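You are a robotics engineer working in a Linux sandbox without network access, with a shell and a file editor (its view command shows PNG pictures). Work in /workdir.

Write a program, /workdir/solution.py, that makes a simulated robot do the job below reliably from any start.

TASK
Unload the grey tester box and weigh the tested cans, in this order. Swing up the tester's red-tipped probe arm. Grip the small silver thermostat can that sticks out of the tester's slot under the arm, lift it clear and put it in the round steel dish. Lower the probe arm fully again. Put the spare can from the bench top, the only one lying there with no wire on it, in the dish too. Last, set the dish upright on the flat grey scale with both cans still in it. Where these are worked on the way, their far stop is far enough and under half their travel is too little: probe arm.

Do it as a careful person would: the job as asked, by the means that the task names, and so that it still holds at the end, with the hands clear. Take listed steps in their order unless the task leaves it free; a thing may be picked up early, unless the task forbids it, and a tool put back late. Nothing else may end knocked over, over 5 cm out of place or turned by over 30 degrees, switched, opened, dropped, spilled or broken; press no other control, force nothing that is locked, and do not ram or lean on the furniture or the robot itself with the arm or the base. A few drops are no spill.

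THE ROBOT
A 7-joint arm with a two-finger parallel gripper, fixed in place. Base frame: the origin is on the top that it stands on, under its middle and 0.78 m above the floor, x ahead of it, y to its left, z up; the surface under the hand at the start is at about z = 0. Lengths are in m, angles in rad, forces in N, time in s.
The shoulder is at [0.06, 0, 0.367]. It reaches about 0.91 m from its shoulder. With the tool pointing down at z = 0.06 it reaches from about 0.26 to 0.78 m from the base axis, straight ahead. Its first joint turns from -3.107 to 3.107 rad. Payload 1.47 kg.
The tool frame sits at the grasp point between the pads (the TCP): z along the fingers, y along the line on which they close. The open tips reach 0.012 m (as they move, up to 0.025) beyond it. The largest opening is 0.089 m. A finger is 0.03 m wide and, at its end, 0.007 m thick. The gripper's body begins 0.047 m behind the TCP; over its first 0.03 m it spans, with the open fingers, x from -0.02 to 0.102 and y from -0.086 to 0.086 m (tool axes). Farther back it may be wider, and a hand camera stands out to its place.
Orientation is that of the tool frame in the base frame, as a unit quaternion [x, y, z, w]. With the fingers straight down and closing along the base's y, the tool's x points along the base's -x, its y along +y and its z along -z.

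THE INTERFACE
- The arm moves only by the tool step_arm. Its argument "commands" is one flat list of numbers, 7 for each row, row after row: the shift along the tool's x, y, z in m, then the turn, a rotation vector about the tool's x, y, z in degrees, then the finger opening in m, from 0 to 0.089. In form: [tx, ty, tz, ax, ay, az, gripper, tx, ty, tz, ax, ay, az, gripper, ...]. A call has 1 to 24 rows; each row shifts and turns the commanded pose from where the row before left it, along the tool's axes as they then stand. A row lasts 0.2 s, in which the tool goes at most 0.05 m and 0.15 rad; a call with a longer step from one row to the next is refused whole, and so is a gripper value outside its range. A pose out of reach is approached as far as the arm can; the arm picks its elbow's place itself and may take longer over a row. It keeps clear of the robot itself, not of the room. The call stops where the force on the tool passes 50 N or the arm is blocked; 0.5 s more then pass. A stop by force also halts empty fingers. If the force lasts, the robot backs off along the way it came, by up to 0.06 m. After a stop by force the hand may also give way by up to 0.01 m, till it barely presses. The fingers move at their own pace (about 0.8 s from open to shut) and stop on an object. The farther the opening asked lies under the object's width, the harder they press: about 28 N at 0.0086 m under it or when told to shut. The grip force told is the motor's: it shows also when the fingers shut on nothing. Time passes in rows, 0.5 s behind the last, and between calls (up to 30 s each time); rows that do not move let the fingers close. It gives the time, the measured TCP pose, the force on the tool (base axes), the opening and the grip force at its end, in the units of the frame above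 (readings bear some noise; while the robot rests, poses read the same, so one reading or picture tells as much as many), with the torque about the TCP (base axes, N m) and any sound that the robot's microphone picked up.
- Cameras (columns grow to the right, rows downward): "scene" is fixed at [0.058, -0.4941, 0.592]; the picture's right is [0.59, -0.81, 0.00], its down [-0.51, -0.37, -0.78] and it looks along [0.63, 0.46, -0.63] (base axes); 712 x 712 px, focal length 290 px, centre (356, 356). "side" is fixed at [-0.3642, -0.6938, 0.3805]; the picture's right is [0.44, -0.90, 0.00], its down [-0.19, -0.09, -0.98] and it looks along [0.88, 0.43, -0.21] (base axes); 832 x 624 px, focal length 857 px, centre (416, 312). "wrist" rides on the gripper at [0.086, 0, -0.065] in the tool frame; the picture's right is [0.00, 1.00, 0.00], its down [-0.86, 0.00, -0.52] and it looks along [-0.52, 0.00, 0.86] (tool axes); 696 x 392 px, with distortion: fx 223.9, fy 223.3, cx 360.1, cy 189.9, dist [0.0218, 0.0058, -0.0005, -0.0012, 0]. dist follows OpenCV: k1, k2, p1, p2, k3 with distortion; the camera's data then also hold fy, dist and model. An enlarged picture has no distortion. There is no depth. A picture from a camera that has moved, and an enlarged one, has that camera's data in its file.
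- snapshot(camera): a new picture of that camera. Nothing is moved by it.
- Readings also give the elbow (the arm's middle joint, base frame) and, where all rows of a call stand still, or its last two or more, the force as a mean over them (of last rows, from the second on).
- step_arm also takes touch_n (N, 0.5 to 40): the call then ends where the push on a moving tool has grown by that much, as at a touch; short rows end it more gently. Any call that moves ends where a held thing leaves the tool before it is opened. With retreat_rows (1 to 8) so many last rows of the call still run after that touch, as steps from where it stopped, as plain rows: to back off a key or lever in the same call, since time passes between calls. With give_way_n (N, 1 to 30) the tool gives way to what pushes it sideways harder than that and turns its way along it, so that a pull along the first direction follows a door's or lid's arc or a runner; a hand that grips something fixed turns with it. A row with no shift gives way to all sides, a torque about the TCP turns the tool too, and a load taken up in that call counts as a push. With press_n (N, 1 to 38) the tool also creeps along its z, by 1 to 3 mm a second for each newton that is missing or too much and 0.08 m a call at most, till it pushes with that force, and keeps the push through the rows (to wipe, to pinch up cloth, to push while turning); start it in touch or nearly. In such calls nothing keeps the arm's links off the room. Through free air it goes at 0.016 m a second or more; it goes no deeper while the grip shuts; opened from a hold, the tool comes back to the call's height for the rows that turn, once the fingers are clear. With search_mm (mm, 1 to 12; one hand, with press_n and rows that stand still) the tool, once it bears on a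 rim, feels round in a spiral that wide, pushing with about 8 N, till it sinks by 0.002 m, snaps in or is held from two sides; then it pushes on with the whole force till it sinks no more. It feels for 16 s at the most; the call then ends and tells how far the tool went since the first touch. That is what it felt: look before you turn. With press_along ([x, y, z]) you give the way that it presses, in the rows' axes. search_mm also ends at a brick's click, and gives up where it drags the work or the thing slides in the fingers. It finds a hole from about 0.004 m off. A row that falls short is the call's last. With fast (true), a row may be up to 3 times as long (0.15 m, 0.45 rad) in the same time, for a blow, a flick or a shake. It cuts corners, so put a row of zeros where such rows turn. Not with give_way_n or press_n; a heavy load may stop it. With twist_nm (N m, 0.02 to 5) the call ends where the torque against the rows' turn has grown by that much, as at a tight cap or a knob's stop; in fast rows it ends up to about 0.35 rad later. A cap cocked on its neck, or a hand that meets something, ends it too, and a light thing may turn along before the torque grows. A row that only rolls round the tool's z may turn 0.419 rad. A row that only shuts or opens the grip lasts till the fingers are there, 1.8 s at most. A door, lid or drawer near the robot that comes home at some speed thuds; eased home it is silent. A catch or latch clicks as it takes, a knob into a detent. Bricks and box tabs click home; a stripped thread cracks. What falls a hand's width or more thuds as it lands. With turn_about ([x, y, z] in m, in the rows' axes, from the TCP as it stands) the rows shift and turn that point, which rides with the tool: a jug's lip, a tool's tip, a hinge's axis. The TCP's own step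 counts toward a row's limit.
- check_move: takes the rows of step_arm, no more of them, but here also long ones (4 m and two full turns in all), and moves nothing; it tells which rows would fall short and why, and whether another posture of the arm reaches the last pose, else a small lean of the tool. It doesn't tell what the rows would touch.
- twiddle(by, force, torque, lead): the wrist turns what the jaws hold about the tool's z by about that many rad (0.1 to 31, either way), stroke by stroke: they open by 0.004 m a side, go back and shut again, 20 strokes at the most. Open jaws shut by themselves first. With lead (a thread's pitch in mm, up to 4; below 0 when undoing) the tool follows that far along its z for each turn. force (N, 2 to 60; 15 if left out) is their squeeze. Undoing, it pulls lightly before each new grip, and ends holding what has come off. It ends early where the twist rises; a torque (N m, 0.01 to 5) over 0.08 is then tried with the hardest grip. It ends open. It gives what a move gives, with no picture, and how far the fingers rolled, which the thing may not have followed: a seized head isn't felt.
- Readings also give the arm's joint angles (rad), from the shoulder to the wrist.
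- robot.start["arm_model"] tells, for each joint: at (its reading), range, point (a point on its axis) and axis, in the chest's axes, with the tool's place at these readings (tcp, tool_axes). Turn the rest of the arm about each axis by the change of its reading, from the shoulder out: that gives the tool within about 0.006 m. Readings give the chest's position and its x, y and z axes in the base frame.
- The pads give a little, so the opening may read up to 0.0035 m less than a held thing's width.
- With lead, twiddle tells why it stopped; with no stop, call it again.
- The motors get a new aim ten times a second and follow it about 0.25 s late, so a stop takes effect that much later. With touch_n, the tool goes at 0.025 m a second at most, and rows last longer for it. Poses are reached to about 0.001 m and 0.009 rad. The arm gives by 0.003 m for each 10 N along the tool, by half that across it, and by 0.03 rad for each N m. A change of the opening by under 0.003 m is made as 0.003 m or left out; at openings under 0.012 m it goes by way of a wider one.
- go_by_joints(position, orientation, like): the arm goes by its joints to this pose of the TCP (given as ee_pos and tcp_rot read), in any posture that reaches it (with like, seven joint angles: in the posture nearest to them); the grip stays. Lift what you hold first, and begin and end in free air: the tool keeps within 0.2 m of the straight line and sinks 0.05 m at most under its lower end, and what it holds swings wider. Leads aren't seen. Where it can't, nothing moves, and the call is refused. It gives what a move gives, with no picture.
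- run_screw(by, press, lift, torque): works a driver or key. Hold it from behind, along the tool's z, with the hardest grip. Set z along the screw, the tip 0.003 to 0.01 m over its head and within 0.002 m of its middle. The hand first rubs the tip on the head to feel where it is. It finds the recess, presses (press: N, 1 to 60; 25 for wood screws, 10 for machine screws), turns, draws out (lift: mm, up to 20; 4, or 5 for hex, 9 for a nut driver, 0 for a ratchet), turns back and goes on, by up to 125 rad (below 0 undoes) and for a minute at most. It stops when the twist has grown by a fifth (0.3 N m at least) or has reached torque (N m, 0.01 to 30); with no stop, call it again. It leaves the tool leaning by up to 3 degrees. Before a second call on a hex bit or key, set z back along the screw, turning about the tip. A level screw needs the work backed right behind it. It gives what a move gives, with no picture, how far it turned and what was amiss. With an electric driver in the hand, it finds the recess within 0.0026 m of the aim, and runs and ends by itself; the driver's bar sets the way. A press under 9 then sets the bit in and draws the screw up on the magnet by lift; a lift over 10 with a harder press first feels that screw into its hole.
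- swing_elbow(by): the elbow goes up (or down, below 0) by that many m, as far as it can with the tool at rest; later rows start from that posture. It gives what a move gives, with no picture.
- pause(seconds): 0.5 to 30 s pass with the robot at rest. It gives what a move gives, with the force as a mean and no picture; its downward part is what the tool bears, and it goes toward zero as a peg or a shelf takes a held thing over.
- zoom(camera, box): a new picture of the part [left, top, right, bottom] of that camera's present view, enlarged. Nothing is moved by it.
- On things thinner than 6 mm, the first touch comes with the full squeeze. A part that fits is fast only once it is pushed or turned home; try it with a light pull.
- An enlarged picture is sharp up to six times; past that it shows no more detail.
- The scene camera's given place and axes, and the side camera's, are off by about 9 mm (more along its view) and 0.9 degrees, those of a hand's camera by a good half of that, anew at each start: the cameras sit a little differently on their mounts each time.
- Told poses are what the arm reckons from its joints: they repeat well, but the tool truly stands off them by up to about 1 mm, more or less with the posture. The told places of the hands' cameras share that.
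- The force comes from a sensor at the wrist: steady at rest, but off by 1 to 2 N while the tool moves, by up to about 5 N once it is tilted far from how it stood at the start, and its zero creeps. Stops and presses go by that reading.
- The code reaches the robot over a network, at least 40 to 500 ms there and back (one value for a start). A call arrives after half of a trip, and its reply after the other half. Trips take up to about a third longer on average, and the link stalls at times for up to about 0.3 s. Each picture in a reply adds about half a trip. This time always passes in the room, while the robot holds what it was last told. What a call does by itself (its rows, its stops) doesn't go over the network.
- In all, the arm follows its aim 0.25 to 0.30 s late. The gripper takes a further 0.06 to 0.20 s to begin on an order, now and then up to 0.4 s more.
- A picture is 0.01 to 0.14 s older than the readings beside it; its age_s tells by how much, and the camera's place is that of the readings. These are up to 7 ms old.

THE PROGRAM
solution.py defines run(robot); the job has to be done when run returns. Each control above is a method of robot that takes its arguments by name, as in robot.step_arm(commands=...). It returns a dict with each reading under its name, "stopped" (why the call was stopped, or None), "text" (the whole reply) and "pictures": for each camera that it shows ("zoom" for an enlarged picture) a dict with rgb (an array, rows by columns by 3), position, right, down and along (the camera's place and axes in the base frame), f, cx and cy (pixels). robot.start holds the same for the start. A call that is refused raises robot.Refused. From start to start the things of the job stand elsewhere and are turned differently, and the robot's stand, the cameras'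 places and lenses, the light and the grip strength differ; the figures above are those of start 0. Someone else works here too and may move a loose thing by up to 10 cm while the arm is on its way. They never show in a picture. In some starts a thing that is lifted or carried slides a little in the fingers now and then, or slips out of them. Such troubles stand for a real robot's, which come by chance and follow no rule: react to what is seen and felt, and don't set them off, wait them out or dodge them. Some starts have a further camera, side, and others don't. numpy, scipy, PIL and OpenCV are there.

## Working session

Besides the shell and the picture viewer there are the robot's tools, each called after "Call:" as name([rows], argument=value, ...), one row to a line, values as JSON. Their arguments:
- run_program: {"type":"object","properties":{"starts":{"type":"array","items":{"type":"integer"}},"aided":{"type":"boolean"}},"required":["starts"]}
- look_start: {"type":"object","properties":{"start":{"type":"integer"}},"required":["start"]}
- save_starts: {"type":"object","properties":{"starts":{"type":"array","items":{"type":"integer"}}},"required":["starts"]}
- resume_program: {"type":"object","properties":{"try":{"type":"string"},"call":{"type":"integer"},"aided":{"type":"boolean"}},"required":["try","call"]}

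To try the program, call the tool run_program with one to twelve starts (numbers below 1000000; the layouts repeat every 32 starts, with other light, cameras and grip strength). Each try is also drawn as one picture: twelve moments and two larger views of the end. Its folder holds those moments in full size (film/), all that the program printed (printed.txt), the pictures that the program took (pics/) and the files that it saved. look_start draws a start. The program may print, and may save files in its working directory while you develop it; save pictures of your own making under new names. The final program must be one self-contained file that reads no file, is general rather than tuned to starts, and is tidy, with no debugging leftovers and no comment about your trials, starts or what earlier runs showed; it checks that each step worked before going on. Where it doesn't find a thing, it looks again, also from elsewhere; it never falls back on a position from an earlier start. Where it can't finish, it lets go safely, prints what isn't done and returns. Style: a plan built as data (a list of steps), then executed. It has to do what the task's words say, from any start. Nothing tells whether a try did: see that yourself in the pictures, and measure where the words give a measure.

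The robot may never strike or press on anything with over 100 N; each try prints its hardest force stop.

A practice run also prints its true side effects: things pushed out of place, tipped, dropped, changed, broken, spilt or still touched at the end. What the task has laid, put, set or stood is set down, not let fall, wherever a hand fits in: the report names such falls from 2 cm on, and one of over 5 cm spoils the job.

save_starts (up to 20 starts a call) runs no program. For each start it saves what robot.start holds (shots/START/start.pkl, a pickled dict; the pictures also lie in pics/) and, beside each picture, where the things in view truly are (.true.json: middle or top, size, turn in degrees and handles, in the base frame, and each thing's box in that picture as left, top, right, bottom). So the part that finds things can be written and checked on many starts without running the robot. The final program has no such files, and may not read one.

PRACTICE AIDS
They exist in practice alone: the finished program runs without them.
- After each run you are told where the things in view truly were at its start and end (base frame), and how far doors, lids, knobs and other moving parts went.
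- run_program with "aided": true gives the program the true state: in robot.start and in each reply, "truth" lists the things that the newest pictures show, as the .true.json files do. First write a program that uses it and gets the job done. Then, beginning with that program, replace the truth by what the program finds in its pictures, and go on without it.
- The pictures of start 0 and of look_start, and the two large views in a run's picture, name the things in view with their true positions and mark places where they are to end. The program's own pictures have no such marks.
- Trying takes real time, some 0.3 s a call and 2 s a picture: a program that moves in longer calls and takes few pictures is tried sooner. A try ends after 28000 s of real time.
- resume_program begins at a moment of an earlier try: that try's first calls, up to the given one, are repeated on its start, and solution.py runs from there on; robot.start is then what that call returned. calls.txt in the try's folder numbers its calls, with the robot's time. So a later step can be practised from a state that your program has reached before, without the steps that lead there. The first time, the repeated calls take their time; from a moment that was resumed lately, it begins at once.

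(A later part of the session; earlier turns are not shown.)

```bash
cd /workdir && wc -l src/* devtail.py && cat src/10_base.py src/20_view.py
```

```text
   56 src/10_base.py
   59 src/20_view.py
   87 src/30_tester.py
  160 src/40_outline.py
  239 src/50_hand.py
  554 src/60_job.py
   66 devtail.py
 1221 total
"""Unload the tester, put both cans in the steel dish and set the dish on the scale.

Everything is found with the wrist camera, whose mount is first calibrated on the tester.
The job is the list PLAN at the end; each step checks its own result.
"""
from collections import namedtuple

import cv2
import numpy as np
from scipy.optimize import least_squares
from scipy.spatial.transform import Rotation

UP = np.array([0.0, 0.0, 1.0])


class Trouble(Exception):
    """A step cannot be finished."""


def unit(vector):
    vector = np.asarray(vector, float)
    return vector / np.linalg.norm(vector)


def level(point, z=0.0):
    return np.array([point[0], point[1], z])


def span(point):
    """Horizontal length."""
    return float(np.hypot(point[0], point[1]))


def heading(yaw):
    return np.array([np.cos(yaw), np.sin(yaw), 0.0])


def bearing(vector):
    return float(np.arctan2(vector[1], vector[0]))


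def turn(axis, angle):
    return Rotation.from_rotvec(unit(axis) * angle).as_matrix()


def axes_from(z, x):
    """The frame with this z axis and its x axis as near to x as can be."""
    z = unit(z)
    x = unit(x - z * np.dot(x, z))
    return np.column_stack([x, np.cross(z, x), z])


def grid(*ranges):
    return np.stack(np.meshgrid(*ranges, indexing="ij"), -1).reshape(-1, len(ranges))


# ---------------------------------------------------------------- pictures

class View:
    """An enlarged wrist picture; mount is the camera's error on the hand (shift, turn)."""

    def __init__(self, picture, mount):
        self.rgb = cv2.GaussianBlur(picture["rgb"].astype(np.float32), (0, 0), 0.7)
        self.f = picture["f"]
        self.middle = np.array([picture["cx"], picture["cy"]])
        self.told_place = np.array(picture["position"])
        self.told_axes = axes_from(picture["along"], np.array(picture["right"]))
        self.fields = {}
        self.set_mount(mount)

    def set_mount(self, mount):
        self.place = self.told_place + self.told_axes @ mount[:3]
        self.axes = self.told_axes @ Rotation.from_rotvec(mount[3:]).as_matrix()

    def project(self, points):
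        local = (points - self.place) @ self.axes
        return self.middle + self.f * local[..., :2] / np.maximum(local[..., 2:], 1e-3)

    def shows(self, points, border=2):
        pixels = self.project(points)
        size = np.array(self.rgb.shape[1::-1])
        return np.all((pixels > border) & (pixels < size - 1 - border), axis=-1)

    def on_level(self, pixel, z):
        ray = self.axes @ np.append((pixel - self.middle) / self.f, 1.0)
        return self.place + ray * (z - self.place[2]) / ray[2]

    def scale_at(self, point):
        """Pixels per metre."""
        return self.f / np.dot(point - self.place, self.axes[:, 2])

    def sample(self, points, image=None):
        """Bilinear values at points of shape (rows, columns, 3)."""
        pixels = self.project(points).astype(np.float32)
        return cv2.remap(self.rgb if image is None else image, pixels, None, cv2.INTER_LINEAR,
                         borderMode=cv2.BORDER_REPLICATE)

    def edges(self, point):
        """The picture's edge field, smoothed over about half a millimetre at this point."""
        blur = max(0.7, round(0.0005 * self.scale_at(point) * 2) / 2)
        if blur not in self.fields:
            self.fields[blur] = edge_field(self.rgb, blur)
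        return self.fields[blur]


class Patch:
    """A level square of sample points; its columns run along yaw."""

    def __init__(self, centre, half, step, yaw=0.0):
        ticks = np.arange(-round(half / step), round(half / step) + 1) * step
        self.step = step
        self.points = (centre + ticks[None, :, None] * heading(yaw)
                       + ticks[:, None, None] * heading(yaw + np.pi / 2))
```

```bash
cd /workdir && cat src/30_tester.py src/40_outline.py
```

```text
# ---------------------------------------------------------------- the tester

# Tester frame: origin under the hinge, x along the hinge towards the panel, y to the back.
# Its coloured round parts, by colour channel: middle and radius.
RED, GREEN, BLUE = 0, 1, 2
MARKS = {RED: ((0.0, -0.079, 0.0905), 0.009), GREEN: ((0.06, -0.009, 0.0525), 0.0065),
         BLUE: ((0.06, -0.069, 0.0545), 0.0105)}


class Tester:
    def __init__(self, x, y, yaw):
        self.origin, self.yaw = np.array([x, y, 0.0]), yaw
        self.axes = turn(UP, yaw)
        self.side, self.back = self.axes[:, 0], self.axes[:, 1]

    def at(self, local):
        return self.origin + np.asarray(local) @ self.axes.T

    def local(self, points):
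        return (points - self.origin) @ self.axes


def colour_spots(view, channel):
    """Middle and radius, in pixels, of each compact spot of a primary colour."""
    rgb = view.rgb
    rival = {RED: rgb[..., GREEN], GREEN: rgb[..., [RED, BLUE]].max(-1), BLUE: rgb[..., RED]}[channel]
    purity = (rgb[..., channel] - rival) / (rgb[..., channel] + 15)
    if channel == RED:
        copper = rgb[..., GREEN] - rgb[..., BLUE] > 0.22 * (rgb[..., RED] - rgb[..., BLUE])
        purity[copper] = 0
    spots = []
    for least in {RED: (0.25, 0.15), GREEN: (0.15, 0.25, 0.08), BLUE: (0.4, 0.3, 0.5, 0.18)}[channel]:
        mask = (purity > least).astype(np.uint8)
        for outline in cv2.findContours(mask, cv2.RETR_EXTERNAL, cv2.CHAIN_APPROX_NONE)[0]:
            hull = cv2.moments(cv2.convexHull(outline))
            if hull["m00"] > max(10, 0.35 * np.pi * cv2.minEnclosingCircle(outline)[1] ** 2):
                middle = np.array([hull["m10"], hull["m01"]]) / hull["m00"]
                spots.append((middle, np.sqrt(hull["m00"] / np.pi) + 0.5))
    return spots


def mark_places(view, channel, z=None):
    """Pixel and place of each spot that has a mark's size at the mark's height."""
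    middle, radius = MARKS[channel]
    found = []
    for pixel, size in colour_spots(view, channel):
        place = view.on_level(pixel, middle[2] if z is None else z)
        fits = view.shows(place, 1.15 * size) and 0.8 < size / view.scale_at(place) / radius < (1.9 if channel == RED else 1.5)
        if fits and all(span(place - other) > radius for _, other in found):
            found.append((pixel, place))
    return found


def spot_tester(view):
    """The tester, roughly, from its red knob and blue key; None if it is not in view."""
    offset = np.subtract(MARKS[BLUE][0], MARKS[RED][0])
    pairs = [(abs(span(key - knob) - span(offset)), knob, key)
             for _, knob in mark_places(view, RED) for _, key in mark_places(view, BLUE)]
    miss, knob, key = min(pairs, key=lambda pair: pair[0], default=(np.inf, None, None))
    if miss > 0.008:
        return None
    yaw = bearing(key - knob) - bearing(offset)
    return Tester(*(knob - turn(UP, yaw) @ MARKS[RED][0])[:2], yaw)


def calibrate(views, rough):
    """Fit the camera's mount and the tester's pose together; gives both and the misfit."""
    seen = []
    for view in views:
        for channel, (middle, _) in MARKS.items():
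            seen += [(view, middle, pixel) for pixel, place in mark_places(view, channel)
                     if span(place - rough.at(middle)) < 0.025]

    def misfit(values):
        tester = Tester(*values[6:])
        for view in views:
            view.set_mount(values[:6])
        errors = [(view.project(tester.at(middle)) - pixel) / view.scale_at(tester.at(middle))
                  for view, middle, pixel in seen]
        return np.concatenate([*errors, values[:3] * 0.1, values[3:6] * 0.05])

    if len(seen) < 8:
        return np.zeros(6), rough, np.inf
    fit = least_squares(misfit, [0] * 6 + [*rough.origin[:2], rough.yaw], loss="soft_l1", f_scale=0.0005)
    return fit.x[:6], Tester(*fit.x[6:]), float(np.sqrt(np.mean(misfit(fit.x) ** 2)))


# ---------------------------------------------------------------- finding things by their edges

# A thing's pose; its place is the middle of its foot. Score: how well its edges show, 0 to about 1.
Found = namedtuple("Found", "shape place yaw score")


class Shape:
    """A thing's edges as short strokes: four sides of its top, and those of a box's walls."""

    def __init__(self, sides, height, yaws, step, size=None):
        self.sides, self.height, self.yaws, self.step, self.size = sides, height, yaws, step, size
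        self.strokes = np.concatenate(sides)
        self.faces = np.tile(UP, (len(self.strokes), 2, 1))
        if size is not None:
            self.add_walls()

    def add_walls(self):
        corners = rectangle(*self.size[:2])
        for index in range(4):
            before, here, after = corners[index - 1], corners[index], corners[(index + 1) % 4]
            wall, last_wall = unit(np.cross(after - here, UP)), unit(np.cross(here - before, UP))
            for start, end, faces in ((here, after, (wall, wall)),
                                      (here, here + self.height * UP, (wall, last_wall))):
                strokes = line_strokes(start, end, 0.002)
                self.strokes = np.concatenate([self.strokes, strokes])
                self.faces = np.concatenate([self.faces, np.tile(faces, (len(strokes), 1, 1))])


def rectangle(length, width, z=0.0):
    return np.array([[x * length / 2, y * width / 2, z] for x, y in ((-1, -1), (1, -1), (1, 1), (-1, 1))])


def line_strokes(start, end, every, trim=0.0007):
    way = unit(end - start)
    points = np.linspace(start + trim * way, end - trim * way, round(np.linalg.norm(end - start) / every) + 1)
    return np.stack([points[:-1], points[1:]], 1)


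def box_sides(length, width, height, every, trim=0.0007):
    corners = rectangle(length, width, height)
    return [line_strokes(corners[index - 1], corners[index], every, trim) for index in range(4)]


def ring_sides(radius, height):
    points = np.array([radius * heading(yaw) + height * UP for yaw in np.linspace(0, 2 * np.pi, 161)])
    return np.split(np.stack([points[:-1], points[1:]], 1), 4)


def can_shape(length, width, height):
    return Shape(box_sides(length, width, height, 0.001), height, np.arange(0, np.pi, np.pi / 20), 0.001,
                 (length, width, height))


CANS = [can_shape(0.03, 0.009, 0.018), can_shape(0.03, 0.018, 0.009)]
DISH = Shape(ring_sides(0.0745, 0.041), 0.042, [0.0], 0.002)
SCALE = Shape(box_sides(0.17, 0.22, 0.018, 0.003, 0.018), 0.018, np.arange(0, np.pi, np.pi / 48), 0.005)


def edge_field(rgb, blur):
    """Edge direction at doubled angle, two channels; about 1 long at an edge, 0 where it is smooth."""
    image = np.log(cv2.GaussianBlur(rgb, (0, 0), blur) + 25)
    slope = cv2.Sobel(image, -1, 1, 0) + 1j * cv2.Sobel(image, -1, 0, 1)
    tensor = (slope ** 2).mean(-1)
    size = np.abs(tensor)
    faint = 5 * np.median(size) + (0.05 / blur) ** 2
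    field = tensor / (0.6 * size + 0.6 * cv2.GaussianBlur(size, (0, 0), 2 * blur) + faint)
    return np.dstack([field.real, field.imag]).astype(np.float32)


def sweep(view, shape, centre, half, count):
    """The best places of a shape's top within half of centre, on centre's level."""
    reach = np.abs(shape.strokes[..., :2]).max() * 1.5
    points = Patch(centre + shape.height * UP, half + reach, shape.step).points
    shown = view.shows(points)
    if shown.sum() < 100:
        return []
    left, top, width, height = cv2.boundingRect(shown.astype(np.uint8))
    points, shown = (array[top:top + height, left:left + width] for array in (points, shown))
    field = edge_field(view.sample(points), 0.7) * shown[..., None]
    field = cv2.split(cv2.GaussianBlur(field, (0, 0), 0.6))
    radius = int(reach / shape.step) + 1
    best, best_yaw = np.zeros(shown.shape, np.float32), np.zeros(shown.shape)
    for yaw in shape.yaws:
        total = 0
        for side in shape.sides:
            ends = (side[..., 0] + 1j * side[..., 1]) * np.exp(1j * yaw) / shape.step
            middle, way = ends.mean(1), ends[:, 1] - ends[:, 0]
            kernel = np.zeros((2 * radius + 1,) * 2, complex)
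            cells = tuple(np.round(part).astype(int) + radius for part in (middle.imag, middle.real))
            np.add.at(kernel, cells, -(way / abs(way)) ** 2 / len(side))
            response = sum(cv2.filter2D(channel, -1, part.astype(np.float32), borderType=cv2.BORDER_CONSTANT)
                           for channel, part in zip(field, (kernel.real, kernel.imag)))
            total = total + np.sqrt(np.maximum(response, 0)) / 4
        best_yaw[total > best] = yaw
        best = np.maximum(best, total)
    best[np.abs(points - centre)[..., :2].max(-1) > half] = 0
    peaks = np.argwhere((best == cv2.dilate(best, np.ones((11, 11)))) & (best > 0.3))
    found = [Found(shape, level(points[r, c], centre[2]), best_yaw[r, c], best[r, c] ** 2) for r, c in peaks]
    return sorted(found, key=lambda thing: -thing.score)[:count]


def edge_match(view, guess, poses):
    """How well the edges show in a view for each pose (shift in x and y, turn) about a guess."""
    shape = guess.shape
    eye = (view.place - guess.place - shape.strokes.mean(1)[:, None] @ turn(UP, guess.yaw).T)
    facing = ((shape.faces @ turn(UP, guess.yaw).T) * eye).sum(-1) / np.linalg.norm(eye, axis=-1)
    strokes = shape.strokes[facing.max(1) > 0.12]
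    turns = Rotation.from_euler("z", guess.yaw + poses[:, 2]).as_matrix()
    points = np.einsum("pij,sej->psei", turns, strokes) + guess.place + (poses * (1, 1, 0))[:, None, None]
    ends = view.project(points)
    way = (ends[:, :, 1] - ends[:, :, 0]) @ (1, 1j)
    field = view.sample(points.mean(2), view.edges(guess.place)) @ (1, 1j)
    on_top = strokes[:, :, 2].min(1) > shape.height - 0.002
    weight = abs(way) * np.where(on_top, 1.0, 0.5) / abs(way).mean(1, keepdims=True)
    match = -(field * np.conj(way / abs(way)) ** 2).real * view.shows(points.mean(2))
    return (match * weight).sum(1) / weight.sum(1)


def refine(views, guess, slack=0.004):
    """The pose near a guess whose edges fit all views best."""
    twist = 0.0 if len(guess.shape.yaws) == 1 else 1.3 * guess.shape.yaws[1]
    for shrink in (1, 0.3, 0.1):
        ticks = np.linspace(-1, 1, 11 if shrink == 1 else 7) * shrink
        poses = grid(ticks * slack, ticks * slack, np.unique(ticks * twist))
        scores = np.mean([edge_match(view, guess, poses) for view in views], 0)
        x, y, yaw = poses[scores.argmax()]
        guess = Found(guess.shape, guess.place + (x, y, 0), guess.yaw + yaw, float(scores.max()))
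    return guess


def best_fit(views, shape, centre, half, count=2):
    guesses = [guess for view in views for guess in sweep(view, shape, centre, half, count)]
    return max((refine(views, guess) for guess in guesses), key=lambda thing: thing.score, default=None)


def wire_strength(view, can):
    """How clearly a thin bright line leaves the middle of either long side of a can."""
    side, offset, slant = grid([-1, 1], np.arange(-0.004, 0.0041, 0.0007), np.arange(-0.5, 0.51, 0.1)).T
    ways = np.array([heading(yaw) for yaw in can.yaw + side * np.pi / 2 + slant])[:, None]
    roots = can.place + 0.006 * UP + offset[:, None, None] * heading(can.yaw)
    lines = roots + np.linspace(0.008, 0.04, 33)[:, None] * ways
    left, middle, right = (np.log(view.sample(lines + shift * np.cross(UP, ways)).mean(-1) + 25)
                           for shift in (-0.0022, 0, 0.0022))
    ridge = middle - np.maximum(left, right)
    return float(max(np.percentile(part, 30, axis=1).max() for part in (ridge[:, :20], ridge[:, 10:])))


def scale_pan(views, scale):
    """The middle of the weighing pan, which lies away from the end with the dark tare button."""
    def button(sign):
        axes = turn(UP, scale.yaw) * sign
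        spots = [Patch(scale.place + axes @ (x, -0.086, 0) + scale.shape.height * UP, 0.006, 0.001).points
                 for x in (0.055, -0.055)]
        return np.mean([np.log(np.median(view.sample(spots[1])) / (np.median(view.sample(spots[0])) + 1) + 1e-3)
                        for view in views])

    sign = max((1, -1), key=button)
    return scale.place + sign * 0.018 * heading(scale.yaw + np.pi / 2) + scale.shape.height * UP, button(sign)
```

```bash
cd /workdir && cat src/50_hand.py
```

```text
# ---------------------------------------------------------------- the hand and the room it needs

Pose = namedtuple("Pose", "place axes")

OPEN, TIP = 0.089, 0.025  # widest opening; how far the nearly shut fingertips reach past the TCP
CAMERA = np.array([0.086, 0.0, -0.065])
CAMERA_AXES = axes_from([-0.5176, 0.0, 0.8556], np.array([0.0, 1.0, 0.0]))
GAZE = np.array([-np.sin(0.22), 0.0, np.cos(0.22)])  # middle of the view that the fingers leave free
DOWN = axes_from(-UP, heading(0))


class Slipped(Trouble):
    """The held thing has left the fingers."""


def shifted(pose, shift):
    return Pose(pose.place + shift, pose.axes)


def backed(pose, distance):
    return shifted(pose, -distance * pose.axes[:, 2])


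def tips_at(point, axes):
    return Pose(point - TIP * axes[:, 2], axes)


def turned(pose, pivot, angle):
    """The pose turned about an upright axis through pivot."""
    spin = turn(UP, angle)
    return Pose(pivot + spin @ (pose.place - pivot), spin @ pose.axes)


def to_polar(pose):
    """Radius, bearing and height of a pose, then the tool's lean (two parts) and its roll."""
    own = turn(UP, -bearing(pose.place)) @ pose.axes
    lean = Rotation.align_vectors([own[:, 2]], [-UP])[0]
    roll = bearing(lean.inv().apply(own[:, 0]))
    return np.array([span(pose.place), bearing(pose.place), pose.place[2], *lean.as_rotvec()[:2], roll])


def from_polar(values):
    radius, yaw, z, *lean, roll = values
    axes = turn(UP, yaw) @ Rotation.from_rotvec([*lean, 0]).as_matrix() @ turn(UP, roll) @ DOWN
    return Pose(radius * heading(yaw) + z * UP, axes)


def box_skin(low, high, every):
    points = grid(*(np.linspace(a, b, int(np.ceil((b - a) / every)) + 1) for a, b in zip(low, high)))
    return points[(np.isclose(points, low) | np.isclose(points, high)).any(1)]


def hand_skin(opening):
    """Points on the fingers, the gripper's body and the camera, in the tool frame."""
    gap = opening / 2
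    finger = np.concatenate([
        box_skin((-0.015, gap, -0.012), (0.015, gap + 0.007, TIP - 0.001), 0.004),
        box_skin((-0.008, gap + 0.007, -0.012), (0.008, gap + 0.013, 0.016), 0.005),
        box_skin((-0.014, gap, -0.03), (0.014, gap + 0.02, -0.012), 0.006),
        box_skin((-0.013, gap, -0.05), (0.013, gap + 0.036, -0.03), 0.007),
        box_skin((-0.007, gap + 0.036, -0.07), (0.007, gap + 0.051, -0.04), 0.007)])
    return np.concatenate([
        finger, finger * (1, -1, 1),
        box_skin((-0.022, -0.052, -0.08), (0.027, 0.052, -0.047), 0.008),
        box_skin((-0.04, -0.052, -0.2), (0.04, 0.052, -0.08), 0.016),
        box_skin((-0.062, -0.018, -0.125), (-0.04, 0.018, -0.075), 0.012),
        box_skin((0.027, -0.007, -0.11), (0.07, 0.007, -0.07), 0.01),
        box_skin((0.068, -0.015, -0.088), (0.104, 0.015, -0.052), 0.009)])


class Block:
    """A box in the way, given by two corners in its own frame."""

    def __init__(self, low, high, origin=(0, 0, 0), axes=np.eye(3)):
        self.middle, self.half = origin + axes @ np.add(low, high) / 2, np.subtract(high, low) / 2
        self.axes = axes

    def distance(self, points):
        beyond = np.abs((points - self.middle) @ self.axes) - self.half
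        return (np.linalg.norm(np.maximum(beyond, 0), axis=1) + np.minimum(beyond.max(1), 0)).min()


class DishWall:
    def __init__(self, foot):
        self.foot = foot

    def distance(self, points):
        local = points - self.foot
        low, high = np.array([0.057, 0.006]), np.array([0.073, 0.040])
        section = np.column_stack([np.hypot(local[:, 0], local[:, 1]), local[:, 2]]) - low
        share = np.clip(section @ (high - low) / np.sum((high - low) ** 2), 0, 1)
        return np.linalg.norm(section - share[:, None] * (high - low), axis=1).min() - 0.002


def clearance(poses, skin, obstacles):
    """The least distance from a body carried through these poses to any obstacle."""
    points = np.concatenate([pose.place + skin @ pose.axes.T for pose in poses])
    return min(obstacle.distance(points) for obstacle in obstacles)


class ArmModel:
    """The arm's geometry as the robot tells it."""

    def __init__(self, start):
        model = start["arm_model"]
        self.at, self.range = np.array(model["at"]), np.array(model["range"])
        self.points = np.array(model["point"]) + start["chest position"]
        self.hinges = model["axis"]
        axes = Rotation.from_matrix(np.transpose(model["tool_axes"])).as_matrix()
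        self.tool = Pose(np.array(model["tcp"]) + start["chest position"], axes)
        shoulder, elbow, wrist = self.points[[1, 3, 5]]
        self.length = np.linalg.norm(elbow - shoulder) + np.linalg.norm(wrist - elbow)
        self.wrist = (wrist - self.tool.place) @ axes

    def tool_pose(self, angles):
        place, axes = self.tool
        for point, hinge, change in list(zip(self.points, self.hinges, angles - self.at))[::-1]:
            spin = turn(hinge, change)
            place, axes = point + spin @ (place - point), spin @ axes
        return Pose(place, axes)

    def easy_angles(self, pose):
        """Joint angles for a pose, with the elbow up and the last joint near its middle."""
        easy = np.array([bearing(pose.place), 0, 0, 2.0, 0, 0.8, 0])

        def misfit(angles):
            place, axes = self.tool_pose(angles)
            twist = Rotation.from_matrix(axes @ pose.axes.T).as_rotvec()
            return np.concatenate([place - pose.place, 0.2 * twist, 0.001 * (angles - easy)])

        return least_squares(misfit, easy, bounds=self.range.T).x

    def at_ease(self, pose):
        """Whether the arm takes this pose neither stretched, nor folded, nor wound up."""
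        shoulder = (self.points[1] - pose.place) @ pose.axes
        reach = np.hypot(shoulder[2] - self.wrist[2], span(shoulder) - span(self.wrist))
        return 0.15 < reach < self.length - 0.016 and abs(to_polar(pose)[5]) < 2.4


class Hand:
    """Moves the tool. aim is the commanded pose; load holds points on a carried thing."""

    def __init__(self, robot):
        self.robot, self.reading = robot, robot.start
        self.model = ArmModel(robot.start)
        self.aim, self.opening, self.load = self.pose(), OPEN, None

    def pose(self):
        return Pose(np.array(self.reading["ee_pos"]), Rotation.from_quat(self.reading["tcp_rot"]).as_matrix())

    def width(self):
        return self.reading["opening"]

    def rows(self, poses, step, twist):
        rows, (place, axes) = [], self.aim
        for goal in poses:
            spin = Rotation.from_matrix(axes.T @ goal.axes).as_rotvec()
            count = max(1, int(np.ceil(max(np.linalg.norm(goal.place - place) / step, np.linalg.norm(spin) / twist))))
            for _ in range(count):
                rows.append([*(axes.T @ (goal.place - place) / count), *np.degrees(spin / count), self.opening])
                axes = axes @ Rotation.from_rotvec(spin / count).as_matrix()
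            place, axes = goal
        return np.array(rows)

    def can_reach(self, poses):
        reply = self.robot.check_move(commands=self.rows(poses, np.inf, np.inf).ravel().tolist())
        return "would fall short" not in reply

    def send(self, poses, step, twist=0.12, **options):
        """Go through the poses; False if the robot stopped on the way."""
        rows = self.rows(poses, step, twist)
        self.aim, through = poses[-1], True
        for first in range(0, len(rows), 24):
            self.reading = self.robot.step_arm(commands=rows[first:first + 24].ravel().tolist(), **options)
            if self.reading["stopped"] or np.linalg.norm(self.pose().place - poses[-1].place) > 9:
                self.aim, through = self.pose(), False
                break
        if self.load is not None and self.width() < 0.002:
            self.load = None
            raise Slipped("it slipped out of the fingers")
        return through

    def move(self, *poses, step=0.04, twist=0.12):
        """Go through free air, and make up for what is left over at the end."""
        for goal in (poses, poses[-1:], poses[-1:]):
            if not self.send(goal, step, twist):
                raise Trouble(f"the arm was stopped: {self.reading['stopped']}")
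            place, axes = self.pose()
            miss = np.linalg.norm(place - self.aim.place)
            if miss < 0.0025 and Rotation.from_matrix(axes.T @ self.aim.axes).magnitude() < 0.025:
                return
            self.aim = self.pose()
        if miss > 0.006:
            raise Trouble("a pose was out of reach")

    def feel(self, goal, force, step=0.003):
        """Go straight towards a pose until something is touched; gives the distance left."""
        way = unit(goal.place - self.aim.place)
        left = np.inf
        while not self.send([goal], step, touch_n=force):
            before, left = left, max(0.0, float(np.dot(goal.place - self.pose().place, way)))
            self.aim = shifted(goal, -left * way)
            if left > before - 0.0015 or left < 0.001:
                return left
        return 0.0

    def grip(self, opening):
        self.opening = opening
        self.send([self.aim], 1.0)

    def let_go(self, opening):
        self.load = None
        self.grip(opening)

    def unwind(self, pose):
        """Go by the joints to a pose, in the arm's easy posture."""
        self.reading = self.robot.go_by_joints(
            position=pose.place.tolist(), orientation=Rotation.from_matrix(pose.axes).as_quat().tolist(),
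            like=self.model.easy_angles(pose).tolist())
        self.aim = self.pose() if self.reading["stopped"] else pose

    def skin(self, opening=None):
        skin = hand_skin(self.opening if opening is None else opening)
        return skin if self.load is None else np.concatenate([skin, self.load])

    def route(self, goal, obstacles):
        """The lowest clear way to a pose, round the base and without winding up; None if there is none."""
        skin = self.skin(max(self.opening, self.width()))
        for height in (0.09, 0.12, 0.15, 0.18, 0.22, 0.27, 0.36, 0.5):
            start, end = to_polar(self.aim), to_polar(goal)
            start[2], end[2] = max(start[2], height), max(end[2], height)
            poses = [from_polar(values) for values in np.linspace(start, end, 25)]
            if clearance(poses, skin, obstacles) > 0.012:
                far = np.linalg.norm(poses[-1].place - poses[0].place) + 0.3 * abs(end[5] - start[5])
                poses = poses[::3 if far > 0.3 else 12]
                return poses + [goal]
        return None
```

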